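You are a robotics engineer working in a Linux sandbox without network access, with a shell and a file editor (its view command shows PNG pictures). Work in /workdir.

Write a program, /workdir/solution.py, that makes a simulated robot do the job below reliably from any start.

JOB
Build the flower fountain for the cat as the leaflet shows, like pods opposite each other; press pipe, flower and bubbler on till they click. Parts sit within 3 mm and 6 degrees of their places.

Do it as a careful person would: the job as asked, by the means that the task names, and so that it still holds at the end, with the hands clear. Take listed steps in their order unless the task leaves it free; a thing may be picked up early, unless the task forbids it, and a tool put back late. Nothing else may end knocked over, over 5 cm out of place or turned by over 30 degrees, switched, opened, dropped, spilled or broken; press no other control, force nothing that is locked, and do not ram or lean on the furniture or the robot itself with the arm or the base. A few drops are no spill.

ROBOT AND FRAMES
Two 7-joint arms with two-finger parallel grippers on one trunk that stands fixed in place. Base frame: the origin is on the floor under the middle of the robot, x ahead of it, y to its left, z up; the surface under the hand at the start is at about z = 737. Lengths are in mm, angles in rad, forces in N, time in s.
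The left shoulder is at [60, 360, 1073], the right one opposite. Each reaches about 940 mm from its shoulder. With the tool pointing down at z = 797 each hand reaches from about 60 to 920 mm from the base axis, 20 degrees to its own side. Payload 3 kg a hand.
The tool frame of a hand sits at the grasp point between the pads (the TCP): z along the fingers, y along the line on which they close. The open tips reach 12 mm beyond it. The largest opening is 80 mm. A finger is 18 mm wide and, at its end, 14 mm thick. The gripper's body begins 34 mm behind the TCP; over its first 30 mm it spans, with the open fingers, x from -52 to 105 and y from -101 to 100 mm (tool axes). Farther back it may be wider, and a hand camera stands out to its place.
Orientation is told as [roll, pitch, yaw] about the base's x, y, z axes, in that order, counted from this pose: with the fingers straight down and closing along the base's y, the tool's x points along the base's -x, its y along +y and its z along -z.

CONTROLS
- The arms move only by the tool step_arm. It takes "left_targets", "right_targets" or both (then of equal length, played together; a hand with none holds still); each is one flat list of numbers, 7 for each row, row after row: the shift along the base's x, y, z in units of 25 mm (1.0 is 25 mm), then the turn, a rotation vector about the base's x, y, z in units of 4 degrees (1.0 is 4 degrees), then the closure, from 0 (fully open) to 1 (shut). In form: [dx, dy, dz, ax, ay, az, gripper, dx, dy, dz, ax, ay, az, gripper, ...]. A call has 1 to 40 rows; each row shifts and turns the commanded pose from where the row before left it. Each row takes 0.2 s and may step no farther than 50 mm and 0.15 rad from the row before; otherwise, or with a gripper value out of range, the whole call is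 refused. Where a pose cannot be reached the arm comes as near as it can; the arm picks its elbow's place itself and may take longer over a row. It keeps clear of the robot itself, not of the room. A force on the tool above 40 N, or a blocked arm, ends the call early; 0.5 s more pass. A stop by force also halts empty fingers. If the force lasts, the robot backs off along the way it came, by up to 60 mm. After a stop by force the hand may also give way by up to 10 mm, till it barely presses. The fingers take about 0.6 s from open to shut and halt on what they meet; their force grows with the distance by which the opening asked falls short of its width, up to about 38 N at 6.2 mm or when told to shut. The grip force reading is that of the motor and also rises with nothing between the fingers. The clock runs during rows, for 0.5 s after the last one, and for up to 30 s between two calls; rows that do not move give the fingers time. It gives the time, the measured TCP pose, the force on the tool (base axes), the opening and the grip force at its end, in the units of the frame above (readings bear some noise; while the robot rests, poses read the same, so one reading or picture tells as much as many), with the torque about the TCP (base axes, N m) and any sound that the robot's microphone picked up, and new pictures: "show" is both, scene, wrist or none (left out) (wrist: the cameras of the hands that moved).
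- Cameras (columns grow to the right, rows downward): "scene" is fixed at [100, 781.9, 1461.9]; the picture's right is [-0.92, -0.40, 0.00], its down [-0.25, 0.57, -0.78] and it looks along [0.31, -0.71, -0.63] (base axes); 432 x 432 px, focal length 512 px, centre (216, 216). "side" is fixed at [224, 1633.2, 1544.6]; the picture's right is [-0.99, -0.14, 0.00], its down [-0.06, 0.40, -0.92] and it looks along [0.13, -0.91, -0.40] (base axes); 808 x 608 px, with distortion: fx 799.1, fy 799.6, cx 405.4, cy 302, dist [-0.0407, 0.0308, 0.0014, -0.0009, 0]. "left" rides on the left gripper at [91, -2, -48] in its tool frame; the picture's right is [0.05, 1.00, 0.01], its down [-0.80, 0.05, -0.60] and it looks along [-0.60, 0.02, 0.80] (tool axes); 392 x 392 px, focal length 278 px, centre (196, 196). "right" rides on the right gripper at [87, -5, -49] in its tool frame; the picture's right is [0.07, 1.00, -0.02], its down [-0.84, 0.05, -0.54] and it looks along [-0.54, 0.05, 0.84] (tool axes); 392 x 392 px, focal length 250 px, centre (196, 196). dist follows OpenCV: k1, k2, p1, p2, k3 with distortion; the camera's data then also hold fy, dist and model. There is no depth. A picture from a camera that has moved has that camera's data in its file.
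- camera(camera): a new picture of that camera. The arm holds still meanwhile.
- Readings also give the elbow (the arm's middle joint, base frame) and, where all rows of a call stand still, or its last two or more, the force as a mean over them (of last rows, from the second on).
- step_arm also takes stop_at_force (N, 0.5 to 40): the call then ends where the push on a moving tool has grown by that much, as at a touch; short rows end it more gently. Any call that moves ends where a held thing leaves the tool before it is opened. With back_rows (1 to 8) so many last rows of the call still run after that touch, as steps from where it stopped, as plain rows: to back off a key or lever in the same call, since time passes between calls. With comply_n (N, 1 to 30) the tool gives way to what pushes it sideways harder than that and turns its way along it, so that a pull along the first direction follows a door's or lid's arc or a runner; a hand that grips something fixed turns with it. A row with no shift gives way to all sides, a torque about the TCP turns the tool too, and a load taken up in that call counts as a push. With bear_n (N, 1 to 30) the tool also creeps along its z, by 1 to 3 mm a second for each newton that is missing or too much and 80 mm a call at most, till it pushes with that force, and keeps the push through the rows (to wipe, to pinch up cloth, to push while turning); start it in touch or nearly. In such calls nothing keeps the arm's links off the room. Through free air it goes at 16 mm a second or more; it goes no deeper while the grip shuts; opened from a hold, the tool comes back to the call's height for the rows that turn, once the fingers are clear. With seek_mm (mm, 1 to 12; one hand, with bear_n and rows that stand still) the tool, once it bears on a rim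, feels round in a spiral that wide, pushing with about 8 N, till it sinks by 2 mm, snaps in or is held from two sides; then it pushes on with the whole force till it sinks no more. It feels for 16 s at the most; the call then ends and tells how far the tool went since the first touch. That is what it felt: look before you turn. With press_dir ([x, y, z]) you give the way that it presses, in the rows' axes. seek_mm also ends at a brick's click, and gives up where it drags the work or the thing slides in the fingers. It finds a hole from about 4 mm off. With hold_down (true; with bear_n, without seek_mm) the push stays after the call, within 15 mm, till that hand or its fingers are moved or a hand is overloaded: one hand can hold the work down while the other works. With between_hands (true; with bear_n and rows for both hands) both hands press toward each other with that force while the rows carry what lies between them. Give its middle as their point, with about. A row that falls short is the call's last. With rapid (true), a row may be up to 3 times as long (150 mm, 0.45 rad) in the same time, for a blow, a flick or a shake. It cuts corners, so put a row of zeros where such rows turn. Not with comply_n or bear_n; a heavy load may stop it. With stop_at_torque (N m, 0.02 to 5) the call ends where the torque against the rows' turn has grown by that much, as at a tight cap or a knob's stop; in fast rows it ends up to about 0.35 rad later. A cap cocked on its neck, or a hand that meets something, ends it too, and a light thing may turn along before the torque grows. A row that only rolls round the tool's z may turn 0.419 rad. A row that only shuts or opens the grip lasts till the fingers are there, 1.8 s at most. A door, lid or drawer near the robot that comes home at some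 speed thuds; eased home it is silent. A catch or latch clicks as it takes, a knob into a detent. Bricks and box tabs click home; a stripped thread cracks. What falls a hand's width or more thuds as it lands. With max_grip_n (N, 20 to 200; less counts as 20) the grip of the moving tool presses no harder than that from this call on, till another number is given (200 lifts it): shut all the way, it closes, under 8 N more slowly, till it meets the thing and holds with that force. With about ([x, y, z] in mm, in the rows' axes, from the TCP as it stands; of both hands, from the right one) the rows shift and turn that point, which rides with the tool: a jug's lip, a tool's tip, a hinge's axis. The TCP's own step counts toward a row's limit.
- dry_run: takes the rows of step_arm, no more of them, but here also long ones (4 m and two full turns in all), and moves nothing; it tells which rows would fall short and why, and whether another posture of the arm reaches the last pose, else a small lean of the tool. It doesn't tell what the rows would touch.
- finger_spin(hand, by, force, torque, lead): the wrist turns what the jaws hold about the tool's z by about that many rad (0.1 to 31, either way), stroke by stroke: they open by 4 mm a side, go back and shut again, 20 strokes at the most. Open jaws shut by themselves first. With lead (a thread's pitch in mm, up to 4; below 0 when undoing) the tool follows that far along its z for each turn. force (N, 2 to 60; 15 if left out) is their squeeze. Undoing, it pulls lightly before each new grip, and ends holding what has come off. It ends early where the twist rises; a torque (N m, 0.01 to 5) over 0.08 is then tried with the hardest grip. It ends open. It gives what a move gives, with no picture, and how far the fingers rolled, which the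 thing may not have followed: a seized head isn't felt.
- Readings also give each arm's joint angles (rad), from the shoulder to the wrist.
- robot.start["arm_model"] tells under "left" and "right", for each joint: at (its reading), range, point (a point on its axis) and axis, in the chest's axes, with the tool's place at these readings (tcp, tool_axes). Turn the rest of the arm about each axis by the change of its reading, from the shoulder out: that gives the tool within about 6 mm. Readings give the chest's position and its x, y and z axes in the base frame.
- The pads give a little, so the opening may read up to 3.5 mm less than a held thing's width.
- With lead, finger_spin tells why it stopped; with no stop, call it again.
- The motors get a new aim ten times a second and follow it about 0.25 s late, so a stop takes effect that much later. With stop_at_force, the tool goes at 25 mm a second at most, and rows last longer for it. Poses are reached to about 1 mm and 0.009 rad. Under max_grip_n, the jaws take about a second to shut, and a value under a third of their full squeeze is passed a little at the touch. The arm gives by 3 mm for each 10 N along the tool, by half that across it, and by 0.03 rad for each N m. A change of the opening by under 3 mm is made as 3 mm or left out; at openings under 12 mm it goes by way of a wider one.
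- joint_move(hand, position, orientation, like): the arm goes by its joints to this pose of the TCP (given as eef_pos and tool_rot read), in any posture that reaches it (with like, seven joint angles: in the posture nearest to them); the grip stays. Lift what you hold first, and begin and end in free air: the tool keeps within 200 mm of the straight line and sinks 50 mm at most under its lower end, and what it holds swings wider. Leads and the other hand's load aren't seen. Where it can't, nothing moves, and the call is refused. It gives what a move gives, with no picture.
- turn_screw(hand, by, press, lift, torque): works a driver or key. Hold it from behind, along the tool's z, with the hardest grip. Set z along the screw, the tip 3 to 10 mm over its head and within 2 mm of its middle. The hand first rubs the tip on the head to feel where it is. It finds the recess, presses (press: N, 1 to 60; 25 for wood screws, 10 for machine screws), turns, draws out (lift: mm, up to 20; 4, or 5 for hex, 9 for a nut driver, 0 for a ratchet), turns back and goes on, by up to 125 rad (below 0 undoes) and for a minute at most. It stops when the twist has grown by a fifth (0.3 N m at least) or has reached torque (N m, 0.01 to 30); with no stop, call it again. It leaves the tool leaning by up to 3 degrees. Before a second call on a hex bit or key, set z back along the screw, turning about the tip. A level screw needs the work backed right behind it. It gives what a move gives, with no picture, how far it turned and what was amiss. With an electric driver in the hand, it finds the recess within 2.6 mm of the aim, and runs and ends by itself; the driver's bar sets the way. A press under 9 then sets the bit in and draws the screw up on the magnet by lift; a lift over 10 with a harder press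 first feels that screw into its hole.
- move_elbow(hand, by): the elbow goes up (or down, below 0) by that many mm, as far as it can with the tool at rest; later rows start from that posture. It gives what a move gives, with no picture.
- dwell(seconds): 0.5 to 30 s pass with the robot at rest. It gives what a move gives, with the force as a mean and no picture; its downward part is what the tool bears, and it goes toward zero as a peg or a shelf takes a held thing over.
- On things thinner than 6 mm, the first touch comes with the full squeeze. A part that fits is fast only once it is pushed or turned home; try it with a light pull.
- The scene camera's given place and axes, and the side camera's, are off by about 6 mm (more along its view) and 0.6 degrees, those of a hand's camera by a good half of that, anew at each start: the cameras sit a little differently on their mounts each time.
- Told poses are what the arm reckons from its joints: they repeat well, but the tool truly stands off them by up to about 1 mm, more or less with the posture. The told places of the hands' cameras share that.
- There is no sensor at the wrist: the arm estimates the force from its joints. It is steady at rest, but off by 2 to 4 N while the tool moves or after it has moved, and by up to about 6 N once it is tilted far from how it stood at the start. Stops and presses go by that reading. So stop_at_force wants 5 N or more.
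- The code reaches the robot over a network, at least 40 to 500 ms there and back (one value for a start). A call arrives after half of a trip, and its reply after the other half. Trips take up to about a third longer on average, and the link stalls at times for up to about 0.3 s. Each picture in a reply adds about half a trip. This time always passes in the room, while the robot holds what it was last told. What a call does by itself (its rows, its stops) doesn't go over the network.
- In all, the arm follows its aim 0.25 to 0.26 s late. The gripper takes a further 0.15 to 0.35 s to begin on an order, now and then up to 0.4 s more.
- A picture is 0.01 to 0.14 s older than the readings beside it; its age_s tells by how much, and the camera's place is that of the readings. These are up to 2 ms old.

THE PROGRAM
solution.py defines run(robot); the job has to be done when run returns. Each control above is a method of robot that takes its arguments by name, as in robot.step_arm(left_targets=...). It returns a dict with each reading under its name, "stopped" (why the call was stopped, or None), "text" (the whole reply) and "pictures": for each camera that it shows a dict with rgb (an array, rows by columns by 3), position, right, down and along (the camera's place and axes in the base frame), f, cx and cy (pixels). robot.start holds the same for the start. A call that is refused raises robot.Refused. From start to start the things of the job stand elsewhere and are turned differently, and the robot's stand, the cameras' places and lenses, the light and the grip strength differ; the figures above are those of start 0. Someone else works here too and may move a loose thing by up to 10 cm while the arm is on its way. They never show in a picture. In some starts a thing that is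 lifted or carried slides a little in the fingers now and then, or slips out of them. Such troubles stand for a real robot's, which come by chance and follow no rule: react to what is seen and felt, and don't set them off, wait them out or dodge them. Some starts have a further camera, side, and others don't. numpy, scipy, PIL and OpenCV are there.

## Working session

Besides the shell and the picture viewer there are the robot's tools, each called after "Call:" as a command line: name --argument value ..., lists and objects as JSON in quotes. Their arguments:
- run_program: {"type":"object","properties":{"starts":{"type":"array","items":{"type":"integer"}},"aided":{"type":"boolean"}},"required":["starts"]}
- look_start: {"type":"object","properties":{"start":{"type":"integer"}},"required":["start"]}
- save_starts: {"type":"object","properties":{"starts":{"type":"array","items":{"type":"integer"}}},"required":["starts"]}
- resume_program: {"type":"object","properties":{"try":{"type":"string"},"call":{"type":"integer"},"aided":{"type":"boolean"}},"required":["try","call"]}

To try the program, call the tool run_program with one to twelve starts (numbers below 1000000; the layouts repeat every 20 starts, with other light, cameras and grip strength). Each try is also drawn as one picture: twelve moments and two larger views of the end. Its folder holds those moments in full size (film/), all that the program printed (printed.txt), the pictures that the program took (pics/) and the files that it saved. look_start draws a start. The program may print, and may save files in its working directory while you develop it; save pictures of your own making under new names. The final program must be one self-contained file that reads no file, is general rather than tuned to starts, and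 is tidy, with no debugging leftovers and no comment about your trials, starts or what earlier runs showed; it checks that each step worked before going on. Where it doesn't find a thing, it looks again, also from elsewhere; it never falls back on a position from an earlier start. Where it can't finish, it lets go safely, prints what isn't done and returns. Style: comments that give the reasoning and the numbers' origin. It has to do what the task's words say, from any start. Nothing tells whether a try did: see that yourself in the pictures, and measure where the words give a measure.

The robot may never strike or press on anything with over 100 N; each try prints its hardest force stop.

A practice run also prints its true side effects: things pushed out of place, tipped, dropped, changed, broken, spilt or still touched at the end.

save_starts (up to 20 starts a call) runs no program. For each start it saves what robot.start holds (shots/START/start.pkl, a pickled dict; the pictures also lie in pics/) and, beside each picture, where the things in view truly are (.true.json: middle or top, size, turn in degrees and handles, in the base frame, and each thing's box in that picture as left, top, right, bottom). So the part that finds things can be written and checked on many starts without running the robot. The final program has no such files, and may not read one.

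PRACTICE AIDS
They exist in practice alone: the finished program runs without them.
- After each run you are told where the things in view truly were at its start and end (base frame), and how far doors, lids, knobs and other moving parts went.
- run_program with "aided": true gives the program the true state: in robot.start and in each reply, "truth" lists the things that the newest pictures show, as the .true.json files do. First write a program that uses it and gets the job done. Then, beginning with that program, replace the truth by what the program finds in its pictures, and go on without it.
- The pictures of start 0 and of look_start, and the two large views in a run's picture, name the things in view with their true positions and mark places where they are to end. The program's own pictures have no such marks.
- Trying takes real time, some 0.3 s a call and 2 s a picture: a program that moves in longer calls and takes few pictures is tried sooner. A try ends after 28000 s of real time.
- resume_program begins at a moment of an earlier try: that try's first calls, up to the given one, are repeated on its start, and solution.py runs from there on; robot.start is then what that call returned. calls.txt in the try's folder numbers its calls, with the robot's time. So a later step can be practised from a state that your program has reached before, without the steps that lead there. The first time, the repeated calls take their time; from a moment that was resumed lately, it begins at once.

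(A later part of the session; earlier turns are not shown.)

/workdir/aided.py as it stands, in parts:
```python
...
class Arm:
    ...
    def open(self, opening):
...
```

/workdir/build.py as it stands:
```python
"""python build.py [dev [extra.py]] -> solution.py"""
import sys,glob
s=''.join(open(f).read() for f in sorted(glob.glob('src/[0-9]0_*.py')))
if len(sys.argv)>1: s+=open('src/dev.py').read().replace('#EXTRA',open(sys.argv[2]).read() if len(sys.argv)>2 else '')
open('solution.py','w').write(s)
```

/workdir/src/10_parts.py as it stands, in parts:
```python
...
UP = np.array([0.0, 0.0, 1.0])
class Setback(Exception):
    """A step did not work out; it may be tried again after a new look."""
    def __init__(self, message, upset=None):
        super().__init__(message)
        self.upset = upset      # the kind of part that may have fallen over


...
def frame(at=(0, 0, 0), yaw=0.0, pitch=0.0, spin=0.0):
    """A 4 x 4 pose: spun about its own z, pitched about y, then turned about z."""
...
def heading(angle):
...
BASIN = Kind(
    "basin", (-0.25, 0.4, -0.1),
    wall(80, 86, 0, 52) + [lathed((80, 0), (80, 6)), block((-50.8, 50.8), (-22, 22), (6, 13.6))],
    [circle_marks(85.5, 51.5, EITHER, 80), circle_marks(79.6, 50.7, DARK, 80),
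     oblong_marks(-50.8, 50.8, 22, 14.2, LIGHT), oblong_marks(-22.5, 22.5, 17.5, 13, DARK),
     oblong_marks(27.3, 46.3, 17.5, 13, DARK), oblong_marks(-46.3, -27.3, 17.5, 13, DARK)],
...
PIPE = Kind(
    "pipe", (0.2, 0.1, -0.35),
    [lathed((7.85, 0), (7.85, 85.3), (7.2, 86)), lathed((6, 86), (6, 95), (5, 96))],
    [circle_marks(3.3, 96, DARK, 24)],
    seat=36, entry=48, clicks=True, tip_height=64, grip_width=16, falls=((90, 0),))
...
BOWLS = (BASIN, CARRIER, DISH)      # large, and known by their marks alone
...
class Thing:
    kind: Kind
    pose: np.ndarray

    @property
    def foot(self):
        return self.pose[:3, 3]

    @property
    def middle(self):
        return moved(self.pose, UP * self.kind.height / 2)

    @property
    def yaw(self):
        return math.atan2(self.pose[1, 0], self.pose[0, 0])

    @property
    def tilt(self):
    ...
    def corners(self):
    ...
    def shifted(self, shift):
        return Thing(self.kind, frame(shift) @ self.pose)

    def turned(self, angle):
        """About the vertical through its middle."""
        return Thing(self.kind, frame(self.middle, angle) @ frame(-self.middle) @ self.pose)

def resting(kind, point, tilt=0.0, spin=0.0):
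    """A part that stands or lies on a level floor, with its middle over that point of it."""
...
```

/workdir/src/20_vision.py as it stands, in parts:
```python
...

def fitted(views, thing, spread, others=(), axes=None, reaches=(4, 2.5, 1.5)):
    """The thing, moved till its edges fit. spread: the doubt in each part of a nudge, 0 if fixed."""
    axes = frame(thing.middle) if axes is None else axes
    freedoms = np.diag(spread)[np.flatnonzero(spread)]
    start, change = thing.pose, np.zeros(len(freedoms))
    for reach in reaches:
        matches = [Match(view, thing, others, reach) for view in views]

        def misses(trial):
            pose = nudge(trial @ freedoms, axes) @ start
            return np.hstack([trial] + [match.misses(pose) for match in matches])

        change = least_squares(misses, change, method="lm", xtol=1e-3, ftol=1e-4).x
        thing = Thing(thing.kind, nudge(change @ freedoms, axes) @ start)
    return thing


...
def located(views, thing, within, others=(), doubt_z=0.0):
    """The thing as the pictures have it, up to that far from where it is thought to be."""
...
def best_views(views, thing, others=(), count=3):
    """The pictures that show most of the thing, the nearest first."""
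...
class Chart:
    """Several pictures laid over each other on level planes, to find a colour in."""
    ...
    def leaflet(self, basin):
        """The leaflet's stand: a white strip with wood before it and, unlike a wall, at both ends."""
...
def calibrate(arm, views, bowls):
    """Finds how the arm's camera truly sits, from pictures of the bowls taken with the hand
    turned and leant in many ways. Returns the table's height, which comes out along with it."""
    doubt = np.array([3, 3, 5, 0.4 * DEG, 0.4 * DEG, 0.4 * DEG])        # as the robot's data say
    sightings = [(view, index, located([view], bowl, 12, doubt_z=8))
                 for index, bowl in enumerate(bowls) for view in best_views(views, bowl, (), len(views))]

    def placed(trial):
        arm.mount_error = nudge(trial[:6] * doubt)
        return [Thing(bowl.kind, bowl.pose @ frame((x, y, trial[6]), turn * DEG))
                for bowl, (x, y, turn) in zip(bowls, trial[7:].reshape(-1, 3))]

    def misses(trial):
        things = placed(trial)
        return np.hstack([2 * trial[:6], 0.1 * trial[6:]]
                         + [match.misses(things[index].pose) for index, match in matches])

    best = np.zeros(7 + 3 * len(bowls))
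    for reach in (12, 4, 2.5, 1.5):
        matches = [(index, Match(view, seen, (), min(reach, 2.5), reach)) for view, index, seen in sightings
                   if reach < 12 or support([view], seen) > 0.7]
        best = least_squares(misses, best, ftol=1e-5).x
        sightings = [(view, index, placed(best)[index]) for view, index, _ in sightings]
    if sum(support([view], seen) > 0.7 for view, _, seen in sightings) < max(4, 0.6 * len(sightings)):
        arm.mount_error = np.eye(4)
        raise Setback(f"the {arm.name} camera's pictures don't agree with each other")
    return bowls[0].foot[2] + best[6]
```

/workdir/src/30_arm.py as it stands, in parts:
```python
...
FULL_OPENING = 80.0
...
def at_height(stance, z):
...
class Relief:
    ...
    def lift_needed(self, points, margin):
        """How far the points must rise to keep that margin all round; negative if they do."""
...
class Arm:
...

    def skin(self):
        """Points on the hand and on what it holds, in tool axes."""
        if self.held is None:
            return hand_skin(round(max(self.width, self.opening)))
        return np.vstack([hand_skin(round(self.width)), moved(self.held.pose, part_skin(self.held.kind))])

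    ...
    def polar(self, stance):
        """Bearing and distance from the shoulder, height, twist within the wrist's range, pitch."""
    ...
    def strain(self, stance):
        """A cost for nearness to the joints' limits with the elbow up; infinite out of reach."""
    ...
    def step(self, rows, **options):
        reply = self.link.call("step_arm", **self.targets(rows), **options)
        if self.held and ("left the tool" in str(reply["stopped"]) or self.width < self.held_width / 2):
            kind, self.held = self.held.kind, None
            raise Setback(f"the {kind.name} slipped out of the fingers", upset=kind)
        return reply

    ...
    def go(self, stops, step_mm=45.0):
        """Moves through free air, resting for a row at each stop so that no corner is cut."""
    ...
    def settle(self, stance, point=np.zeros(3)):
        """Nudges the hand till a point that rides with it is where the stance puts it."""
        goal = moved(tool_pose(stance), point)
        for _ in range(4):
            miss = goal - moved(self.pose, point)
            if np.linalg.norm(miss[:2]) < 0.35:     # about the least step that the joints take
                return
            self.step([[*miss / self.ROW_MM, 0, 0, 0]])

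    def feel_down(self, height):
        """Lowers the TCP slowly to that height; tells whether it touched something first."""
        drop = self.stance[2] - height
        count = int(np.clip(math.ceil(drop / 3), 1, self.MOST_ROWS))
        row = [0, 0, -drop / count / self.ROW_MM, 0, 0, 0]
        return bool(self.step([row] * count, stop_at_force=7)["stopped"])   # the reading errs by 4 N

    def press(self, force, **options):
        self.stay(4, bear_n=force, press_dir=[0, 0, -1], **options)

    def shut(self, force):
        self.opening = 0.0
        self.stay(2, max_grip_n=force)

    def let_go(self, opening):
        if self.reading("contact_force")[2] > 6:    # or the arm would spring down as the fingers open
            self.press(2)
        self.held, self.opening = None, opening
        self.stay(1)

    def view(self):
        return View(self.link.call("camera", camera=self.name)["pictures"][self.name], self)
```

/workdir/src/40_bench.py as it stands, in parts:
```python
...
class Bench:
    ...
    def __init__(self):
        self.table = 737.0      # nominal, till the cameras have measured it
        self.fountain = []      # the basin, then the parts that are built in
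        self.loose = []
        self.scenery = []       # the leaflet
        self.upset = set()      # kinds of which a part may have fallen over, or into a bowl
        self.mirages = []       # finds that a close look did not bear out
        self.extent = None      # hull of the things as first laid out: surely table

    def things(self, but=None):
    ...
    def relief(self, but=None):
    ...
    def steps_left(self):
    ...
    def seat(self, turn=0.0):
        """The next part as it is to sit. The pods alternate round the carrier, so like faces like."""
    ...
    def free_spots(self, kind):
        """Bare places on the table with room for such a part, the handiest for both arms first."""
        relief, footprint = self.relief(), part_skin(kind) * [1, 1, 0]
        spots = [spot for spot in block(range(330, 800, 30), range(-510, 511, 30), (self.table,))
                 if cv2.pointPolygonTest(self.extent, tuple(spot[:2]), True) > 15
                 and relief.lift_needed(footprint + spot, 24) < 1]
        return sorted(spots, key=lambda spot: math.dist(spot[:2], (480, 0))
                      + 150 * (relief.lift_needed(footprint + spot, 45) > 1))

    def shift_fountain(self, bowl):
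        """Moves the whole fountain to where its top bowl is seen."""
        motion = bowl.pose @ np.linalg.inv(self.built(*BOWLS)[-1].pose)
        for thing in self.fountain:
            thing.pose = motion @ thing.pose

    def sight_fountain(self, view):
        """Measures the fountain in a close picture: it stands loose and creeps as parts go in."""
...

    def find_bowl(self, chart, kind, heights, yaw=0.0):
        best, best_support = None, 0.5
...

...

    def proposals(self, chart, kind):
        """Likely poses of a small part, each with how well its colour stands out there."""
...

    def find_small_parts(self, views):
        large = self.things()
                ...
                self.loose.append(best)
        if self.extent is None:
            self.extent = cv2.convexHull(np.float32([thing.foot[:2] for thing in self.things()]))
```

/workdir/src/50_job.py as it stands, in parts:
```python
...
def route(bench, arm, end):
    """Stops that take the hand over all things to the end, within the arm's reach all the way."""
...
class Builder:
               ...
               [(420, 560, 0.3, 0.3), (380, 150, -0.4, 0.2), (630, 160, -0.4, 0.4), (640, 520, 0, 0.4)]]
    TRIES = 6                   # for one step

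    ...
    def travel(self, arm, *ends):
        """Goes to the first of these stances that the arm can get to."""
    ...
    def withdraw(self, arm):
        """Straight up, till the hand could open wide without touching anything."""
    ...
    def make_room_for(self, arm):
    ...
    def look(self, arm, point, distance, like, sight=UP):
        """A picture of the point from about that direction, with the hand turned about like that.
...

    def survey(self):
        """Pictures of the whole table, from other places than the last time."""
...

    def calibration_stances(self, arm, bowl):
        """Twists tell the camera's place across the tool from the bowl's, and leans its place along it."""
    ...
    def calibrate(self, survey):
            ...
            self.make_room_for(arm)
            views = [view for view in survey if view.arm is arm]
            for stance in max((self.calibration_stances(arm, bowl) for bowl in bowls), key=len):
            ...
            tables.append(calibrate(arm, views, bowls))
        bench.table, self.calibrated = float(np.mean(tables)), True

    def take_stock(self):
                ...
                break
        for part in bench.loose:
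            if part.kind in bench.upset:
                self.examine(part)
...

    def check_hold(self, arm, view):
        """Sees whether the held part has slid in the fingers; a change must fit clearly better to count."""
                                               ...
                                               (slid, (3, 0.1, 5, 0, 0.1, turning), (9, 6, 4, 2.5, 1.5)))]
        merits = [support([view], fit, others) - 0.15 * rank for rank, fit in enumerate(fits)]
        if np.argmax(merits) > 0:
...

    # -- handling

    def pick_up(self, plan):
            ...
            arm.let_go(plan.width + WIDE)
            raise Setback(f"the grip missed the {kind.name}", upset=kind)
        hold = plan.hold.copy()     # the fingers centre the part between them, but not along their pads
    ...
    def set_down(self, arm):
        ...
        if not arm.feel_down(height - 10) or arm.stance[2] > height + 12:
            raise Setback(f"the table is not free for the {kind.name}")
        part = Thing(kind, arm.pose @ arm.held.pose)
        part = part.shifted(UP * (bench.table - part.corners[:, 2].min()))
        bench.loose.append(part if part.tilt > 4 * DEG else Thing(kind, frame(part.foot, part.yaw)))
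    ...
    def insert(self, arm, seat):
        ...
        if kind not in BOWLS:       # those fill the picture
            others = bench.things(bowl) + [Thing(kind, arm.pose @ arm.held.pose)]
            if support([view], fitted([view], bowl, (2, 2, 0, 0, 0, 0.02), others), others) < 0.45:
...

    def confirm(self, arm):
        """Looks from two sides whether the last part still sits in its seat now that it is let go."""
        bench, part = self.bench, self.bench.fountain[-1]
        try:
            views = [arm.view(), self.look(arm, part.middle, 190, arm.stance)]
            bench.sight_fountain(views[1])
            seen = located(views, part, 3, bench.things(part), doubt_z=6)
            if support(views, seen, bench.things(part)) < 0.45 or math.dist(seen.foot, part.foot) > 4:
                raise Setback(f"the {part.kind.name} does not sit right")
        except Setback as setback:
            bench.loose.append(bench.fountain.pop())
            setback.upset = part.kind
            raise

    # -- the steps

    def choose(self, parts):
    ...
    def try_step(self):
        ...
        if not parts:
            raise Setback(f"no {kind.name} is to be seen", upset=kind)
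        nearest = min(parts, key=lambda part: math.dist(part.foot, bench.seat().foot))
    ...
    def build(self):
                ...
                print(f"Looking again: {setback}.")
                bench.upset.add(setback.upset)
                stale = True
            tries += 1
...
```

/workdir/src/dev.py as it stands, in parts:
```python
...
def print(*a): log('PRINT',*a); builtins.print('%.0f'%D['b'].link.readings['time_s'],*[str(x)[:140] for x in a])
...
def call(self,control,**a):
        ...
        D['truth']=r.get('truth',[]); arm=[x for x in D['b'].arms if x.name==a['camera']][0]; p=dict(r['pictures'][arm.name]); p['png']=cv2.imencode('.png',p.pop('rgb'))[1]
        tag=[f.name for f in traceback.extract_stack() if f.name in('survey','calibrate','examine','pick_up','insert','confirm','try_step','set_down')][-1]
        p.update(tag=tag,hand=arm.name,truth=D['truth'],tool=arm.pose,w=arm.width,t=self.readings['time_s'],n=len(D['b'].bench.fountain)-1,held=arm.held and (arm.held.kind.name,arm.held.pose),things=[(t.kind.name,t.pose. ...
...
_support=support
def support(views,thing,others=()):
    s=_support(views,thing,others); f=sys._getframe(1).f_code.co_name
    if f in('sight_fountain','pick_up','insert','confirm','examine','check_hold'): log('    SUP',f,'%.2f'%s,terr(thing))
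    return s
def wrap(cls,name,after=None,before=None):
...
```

View /workdir/v/m.png

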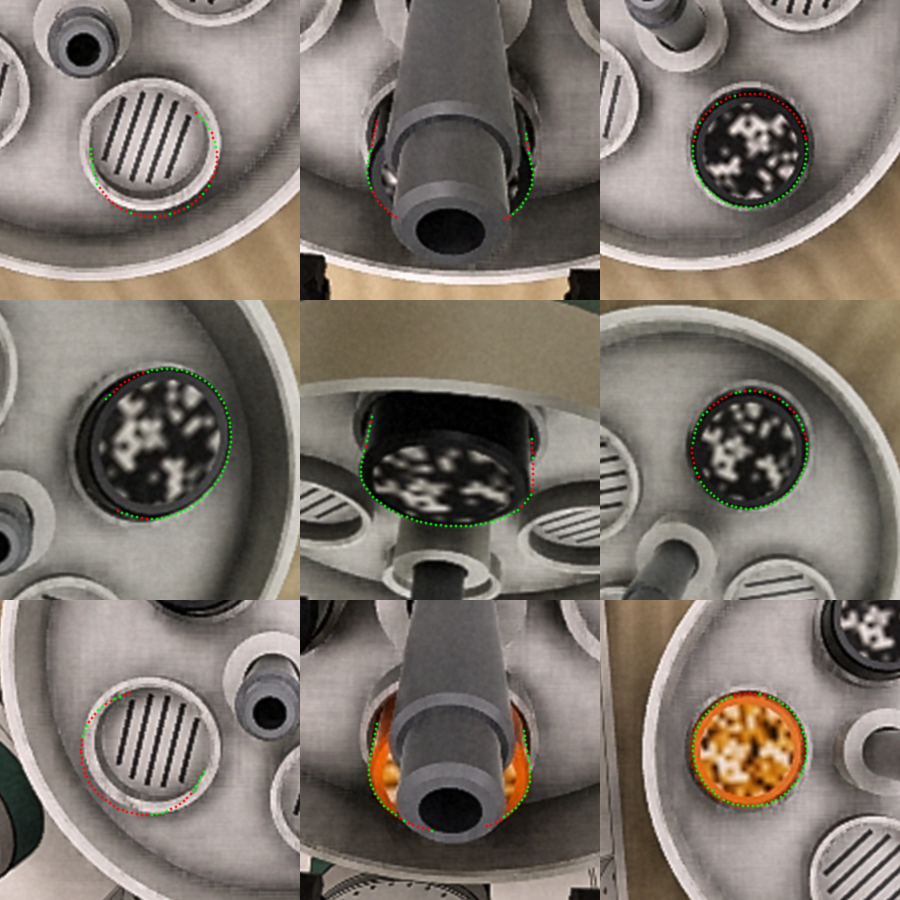

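```bash
cd /workdir && cat > ed.py <<'E'
def sub(f,a,b,n=1):
    f='src/'+f; s=open(f).read(); assert s.count(a)>=1,(f,a[:60]); assert n==0 or s.count(a)==n,(s.count(a),a[:60]); open(f,'w').write(s.replace(a,b))
def between(f,a,z,b):
    f='src/'+f; s=open(f).read(); i=s.index(a); j=s.index(z,i+1); open(f,'w').write(s[:i]+b+s[j:])
P,V,A,B,J='10_parts.py','20_vision.py','30_arm.py','40_bench.py','50_job.py'
E
cp -r src src_016 && cat > e.py <<'E'
from ed import *
sub(P,"self.upset = upset      # the kind of part that may have fallen over","self.upset = upset      # a part that may have fallen over, as it was last known")
sub(P,"self.pose)\n\n\n\ndef resting","self.pose)\n\n\ndef resting")
sub(A,'''            kind, self.held = self.held.kind, None
            raise Setback(f"the {kind.name} slipped out of the fingers", upset=kind)''',
'''            part, self.held = self.load, None
            raise Setback(f"the {part.kind.name} slipped out of the fingers", upset=part)''')
sub(A,'''    def skin(self):''','''    @property
    def load(self):
        """The held part, in the base frame."""
        return Thing(self.held.kind, self.pose @ self.held.pose)

    def skin(self):''')
sub(V,'''def fitted(views''','''def likeliest(views, guesses, others, margin):
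    """The guesses come in the order of their likelihood: a later one must fit better by the margin."""
    merits = [support(views, guess, others) - margin * rank for rank, guess in enumerate(guesses)]
    return guesses[np.argmax(merits)]


def fitted(views''')
sub(V,'''    if sum(support([view], seen) > 0.7 for view, _, seen in sightings) < max(4, 0.6 * len(sightings)):
''','''    agreed = [support([view], seen) > 0.7 for view, index, seen in sightings if index == 0]
    if sum(agreed) < max(4, 0.7 * len(agreed)):
''')
sub(V,'''    """Finds how the arm's camera truly sits, from pictures of the bowls taken with the hand
    turned and leant in many ways. Returns the table's height, which comes out along with it."""''',
'''    """Finds how the arm's camera truly sits, from pictures of the bowls, above all of the first, taken
    with the hand turned and leant in many ways. Returns the table's height, which comes out with it."""''')
sub(B,"self.upset = set()      # kinds of which a part may have fallen over, or into a bowl",
      "self.upset = {}         # by kind: where a part may have fallen over, or into a bowl")
between(B,"        return sorted(spots, key","    def shift_fountain",'''        # Someone may have moved the fountain by 100 mm since it was last seen.
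        return sorted(spots, key=lambda spot: math.dist(spot[:2], (480, 0))
                      + 150 * (relief.lift_needed(footprint + spot, 45) > 1)
                      + 150 * (math.dist(spot, self.fountain[0].foot) < BASIN.radius + 110 + kind.radius))

''')
between(B,"    def find_bowl(self","    def proposals",'''    def find_bowl(self, chart, kind, heights):
        built = self.built(kind)
        shapes = [Thing(kind, frame(UP * (self.table + height), built[0].yaw if built else 0)) for height in heights]
        best, best_support = None, 0.5      # the parts in a bowl hide and shade many of its edges
        for proposal in built + [found for shape in shapes for found, _ in chart.proposals(shape, (), 6)]:
            others = [part.shifted(proposal.foot - bowl.foot) for bowl in built
                      for part in self.fountain if part.kind not in BOWLS]
            for view in best_views(chart.views, proposal, count=2):
                seen = located([view], proposal, 20, others, doubt_z=10)
                if kind in self.upset and not built:        # it may lie askew on another part
                    seen = fitted([view], seen, (5, 5, 5, 0.2, 0.2, 0.2), reaches=(9, 6, 4, 2.5, 1.5))
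                if support([view], seen, others) > best_support:
                    best, best_support = seen, support([view], seen, others)
                if best_support > 0.85:
                    return best
        return best

    def find_bowls(self, views):
        chart = Chart(views, self.table)
        top = (self.built(*BOWLS) or [Thing(BASIN, frame())])[-1]
        seen = self.find_bowl(chart, top.kind, [top.kind.seat])
        if seen is None:
            raise Setback(f"the {top.kind.name} is not to be seen")
        self.fountain = self.fountain or [top]
        seen = seen.shifted(UP * (self.table + top.kind.seat - seen.foot[2]))
        self.shift_fountain(located(best_views(views, seen), seen, 8))
        # A part that fell may have landed in its seat.
        bowls = [self.find_bowl(chart, kind, [0, kind.seat] if kind in self.upset else [0])
                 for kind in self.steps_left if kind in BOWLS]
        self.loose = [bowl for bowl in bowls if bowl]
        self.scenery = [Chart(views, self.table, self.fountain + self.loose).leaflet(self.fountain[0])]

''')
between(B,"    def find_small_parts","        if self.extent is None",'''    def find_small_part(self, chart, kind, large):
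        finds = []
        for proposal, peak in self.proposals(chart, kind):
            nearest = best_views(chart.views, proposal, large, 2)
            if nearest:
                seen = located(nearest, proposal, 8, large, 6 * (kind is PIPE or kind in self.upset))
                merit = support(nearest, seen, large) + peak
                if merit > 0.8 and not any(mirage.kind is kind and math.dist(mirage.middle, seen.middle) < 15
                                           for mirage in self.mirages):
                    rolled = math.dist(self.upset.get(kind, seen.middle)[:2], seen.middle[:2])
                    finds.append((merit - min(rolled / 1000, 0.3), seen))
        return max(finds, key=lambda find: find[0])[1] if finds else None

    def find_small_parts(self, views):
        self.loose = [thing for thing in self.loose if thing.kind in BOWLS]
        large = self.things()
        chart = Chart(views, self.table, large)
        wanted = [kind for kind in self.steps_left if kind not in BOWLS]
        for kind in sorted(wanted, key=lambda k: (k in self.upset, self.SEARCH_ORDER.index(k))):
            part = self.find_small_part(chart, kind, large)
            if part:
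                self.loose.append(part)
''')
between(J,"    def survey(self)","    def calibration_stances",'''    def tour(self, arm, stances):
        """Pictures from those of the stances that the arm can get to."""
        for stance in stances:
            stops = route(self.bench, arm, stance)
            if stops:
                arm.go(stops)
                yield arm.view()

    def survey(self):
        """Pictures of the whole table, from other places than the last time."""
        places = self.SURVEYS[self.surveys % len(self.SURVEYS)]
        self.surveys += 1
        rounds = {arm: [np.array([x, arm.side * y, self.SURVEY_HEIGHT, arm.side * yaw, pitch])
                        for x, y, yaw, pitch in places] for arm in self.arms}
        for arm in self.arms:
            self.withdraw(arm)
            if not self.bench.scenery:
                arm.go([at_height(arm.stance, self.SURVEY_HEIGHT)])
            arm.opening = FULL_OPENING
            self.travel(arm, rounds[arm][0])
        return [view for arm in self.arms for view in self.tour(arm, rounds[arm])]

''')
between(J,'''            views = [view for view in survey if view.arm is arm]''',"        bench.table, self.calibrated",'''            bowls.sort(key=lambda bowl: -len(self.calibration_stances(arm, bowl)))
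            views = [view for view in survey if view.arm is arm]
            views += self.tour(arm, self.calibration_stances(arm, bowls[0]))
            tables.append(calibrate(arm, views, bowls))
''')
between(J,'''        for part in bench.loose:
            if part.kind in bench.upset:''',"    def check_hold",'''        for _ in range(4):
            if all([self.examine(part) for part in bench.loose[:] if part.kind in bench.upset]):
                return
            bench.find_small_parts(views)
        raise Setback("what looked like a part is something else")

    def look_round(self, arm, part):
        """Three close pictures of a part: aslant from two sides, then from above."""
        bearing, distance = arm.bearing(part.middle), max(180, 2.4 * part.kind.radius)
        side = math.copysign(1.5, arm.polar(arm.stance)[3])
        return [self.look(arm, part.middle, distance, [0, 0, 0, bearing + twist, 0],
                          UP - 0.4 * abs(twist) * heading(bearing + twist)) for twist in (side, 0, -side)]

    def examine(self, part):
        """Finds how a part lies that may have fallen; tells whether it is that part at all."""
        bench, others = self.bench, self.bench.things(part)
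        arm = min(self.arms, key=lambda a: abs(math.dist(a.shoulder[:2], part.foot[:2]) - 500))
        self.make_room_for(arm)
        views = self.look_round(arm, part)
        shapes = [resting(part.kind, np.zeros(3), *fall) for fall in ((0, 0), *part.kind.falls)]
        level = [located(views, shape.shifted(part.middle - shape.middle), 8, others, 8) for shape in shapes]
        level += [fitted(views, guess.turned(math.pi), (5, 5, 5, 0, 0, 0.2), others)    # its ends look alike
                  for guess in level[1:]]
        leaning = [fitted(views, guess, (5, 5, 5, 0.2, 0.2, 0.2), others, reaches=(6, 4, 2.5, 1.5))
                   for guess in [part] + level]
        seen = likeliest(views, [likeliest(views, guesses, others, 0) for guesses in (level, leaning)], others, 0.07)
        if support(views, seen, others) < 0.45:
            bench.loose.remove(part)
            bench.mirages.append(part)
            return False
        part.pose = seen.pose
        return True

''')
sub(J,'"""Three close pictures of a part: aslant from two sides, then from above."""','"""Three close pictures of a part: aslant, from above, and aslant from the other side."""')
between(J,"        merits = [support([view], fit, others)","    # -- handling",'''        seen = likeliest([view], fits, others, 0.15)
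        if seen is not fits[0]:
            arm.held = Thing(kind, np.linalg.inv(arm.pose) @ seen.pose)

''')
sub(J,'raise Setback(f"the grip missed the {kind.name}", upset=kind)','raise Setback(f"the grip missed the {kind.name}", upset=part)')
sub(J,'''            raise Setback(f"the table is not free for the {kind.name}")
        part = Thing(kind, arm.pose @ arm.held.pose)
        part = part.shifted(UP * (bench.table - part.corners[:, 2].min()))''','''            bench.scenery.append(arm.load)      # stands for whatever is in the way
            raise Setback(f"the table is not free for the {kind.name}")
        part = arm.load.shifted(UP * (bench.table - arm.load.corners[:, 2].min()))''')
sub(J,"others = bench.things(bowl) + [Thing(kind, arm.pose @ arm.held.pose)]","others = bench.things(bowl) + [arm.load]")
between(J,"    def confirm(self","    # -- the steps",'''    def confirm(self, arm):
        """Looks whether the last part still sits in its seat now that it is let go."""
        bench, part = self.bench, self.bench.fountain[-1]
        try:
            views, others = self.look_round(arm, part), bench.things(part)
            bench.sight_fountain(views[1])
            seated = fitted(views, part, (1, 1, 0.5, 0, 0, 0.05 * (part.kind.symmetry > 0)), others)
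            seen = likeliest(views, [seated, located(views, part, 4, others, doubt_z=8)], others, 0.07)
            if support(views, seen, others) < 0.5 or math.dist(seen.foot, part.foot) > 3:
                raise Setback(f"the {part.kind.name} does not sit right")
        except Setback as setback:
            bench.loose.append(bench.fountain.pop())
            setback.upset = part
            raise

''')
sub(J,'raise Setback(f"no {kind.name} is to be seen", upset=kind)','raise Setback(f"no {kind.name} is to be seen")')
sub(J,'''                bench.upset.add(setback.upset)
''','''                if setback.upset:
                    bench.upset[setback.upset.kind] = setback.upset.middle
                elif tries and bench.fountain:      # a plain look did not help
                    bench.upset.setdefault(bench.steps_left[0], bench.fountain[0].middle)
''')
sub(J,"TRIES = 6                   # for one step","TRIES = 10                  # for one step")
sub('dev.py',"""    s=_support(views,thing,others); f=sys._getframe(1).f_code.co_name
""","""    s=_support(views,thing,others); f=sys._getframe(1).f_code.co_name
    if f=='likeliest' and sys._getframe(1).f_locals['margin']: f=sys._getframe(2).f_code.co_name
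""")
sub('dev.py',"('survey','calibrate','examine'","('survey','calibrate','examine'")
E
python e.py && python build.py dev && cat t_plan.py | head -60 && cat > a.py <<'E'
from vt import *
st=pickle.load(open('shots/0/start.pkl','rb'))
class R: start=st
b=Builder(R)
for a in b.arms:
  print([round(a.strain(np.array([x,a.side*y,1060,a.side*w,p])),1) for r in b.SURVEYS for x,y,w,p in r])
E
python a.py
```

```text
import time,pickle,sys,glob
exec(''.join(open(f).read() for f in sorted(glob.glob('src/[0-9]0_*.py'))))
from tools_truth import truth
np.set_printoptions(precision=1,suppress=True,linewidth=200)
NAMES={'fountain pump':PUMP,'pump foam block':FOAM,'riser pipe':PIPE,'filter carrier':CARRIER,'charcoal pod':CHARCOAL,'resin pod':RESIN,'drinking dish':DISH,'leaf collar':COLLAR,'flower spout':FLOWER,'spout bubbler':BUBBLER,'fountain basin':BASIN,'fountain leaflet':LEAFLET}
def from_truth(t):
    k=NAMES[t['name']]; yaw=t['yaw']*DEG; p=np.array([*t['centre'][:2],t['foot_top_z'][0]])
    if k is LEAFLET: yaw+=TURN/4; p=p-93*heading(yaw)
    if k is COLLAR: p=p-2.4*heading(yaw)
    return Thing(k,frame(p,yaw))
class R: pass
Arm.reaches=lambda s,x:True
def put(arm,st):
    arm.link.readings[arm.name+'_eef_pos']=st[:3]; arm.link.readings[arm.name+'_tool_rot']=[0,st[4],st[3]]
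for st in map(int,sys.argv[1:]):
    r=R(); r.start=pickle.load(open(f'shots/{st}/start.pkl','rb'))
    s=Builder(r); b=s.bench; T=[from_truth(t) for t in truth(st) if t['name'] in NAMES]
    b.fountain=[t for t in T if t.kind is BASIN]; b.scenery=[t for t in T if t.kind is LEAFLET]; b.loose=[t for t in T if t.kind not in(BASIN,LEAFLET)]; b.table=b.fountain[0].foot[2]
    b.extent=cv2.convexHull(np.float32([t.foot[:2] for t in T]))
    out=[];t0=time.time()
    for n in range(20):
        if not b.steps_left: break
        k=b.steps_left[0]
        try: p=s.choose([t for t in b.loose if t.kind is k])
        except Setback as e: out.append('NONE '+k.name); break
        a=p.arm; pick=stance_for(p.hold,p.part.pose); put(a,raised(pick,25)); a.held=Thing(k,p.hold); b.loose.remove(p.part); a.link.readings[a.name+'_width']=p.width
        out.append(f"{k.name[:2]}:{a.name[0]}{p.cost:.0f}/{pick[4]/DEG:.0f}")
        if p.turn is None:
            W=ways_to_set_down(b,a); H=[i for i,w in enumerate(W[:150:5]) if plans(b,s.arms,Thing(k,tool_pose(w)@p.hold))]
            w=W[5*H[0]] if H else W[0]; out.append(f'RELAY{len(W)},{len(H)}{w[:2]}'); b.loose.append(Thing(k,tool_pose(w)@p.hold))
        else:
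            seat=b.seat(p.turn); top=max(t.corners[:,2].max() for t in b.fountain)
            ro=route(b,a,raised(stance_for(p.hold,seat.pose),top+16-seat.foot[2])); out[-1]+='NOROUTE' if ro is None else '' if len(ro)<6 else '*'
            b.fountain.append(seat)
        a.held=None
    print(st,' '.join(out),'%.0fs'%(time.time()-t0),flush=True)
[0.0, 0.0, 0.0, 0.0, 0.0, 0.0, 0.0, 0.0]
[0.0, 0.0, 0.0, 0.0, 0.0, 0.0, 0.0, 0.0]
```

```bash
cd /workdir && python t_plan.py 2 5 8 15
```

```text
2 pu:r0/-0 fo:r1/-0 fo:l2/-0 RELAY458,30[420. -30.] fo:l1/-0 pi:r0/-0 fi:l5/43 ch:r0/-0 re:r0/-0 ch:l2/-15 re:l0/-0 dr:r1/-0 le:l1/-0 fl:l0/-0 bu:r2/-15 6s
5 pu:r0/-0 fo:r1/-0 fo:r2/-0 pi:r0/-0 fi:l3/43 RELAY63,6[ 538. -270.] fi:r8/43 ch:r0/-0 re:r2/-0 ch:r2/-0 re:l2/-15 dr:r0/-0 le:l2/-15 fl:r0/-0 bu:r0/-0 4s
8 pu:l2/-0 fo:l1/-0 fo:l1/-0 pi:r1/-15 fi:r9/43* ch:r0/-0 re:l0/-0 ch:l0/-0 re:r3/30 RELAY436,30[511.5  30. ] re:l2/-15 dr:l1/-0 le:l1/-0 fl:l0/-0 bu:l0/-0 18s
15 pu:l0/-0 fo:l1/-0 fo:r1/15 RELAY401,30[510.8 -60. ] fo:l1/-0 pi:r1/-15 fi:l8/43 ch:l0/-0 re:l1/-0 ch:l0/-0 re:l1/-0 dr:l1/15 le:l1/-0 fl:l0/-0 bu:r1/15 6s
```

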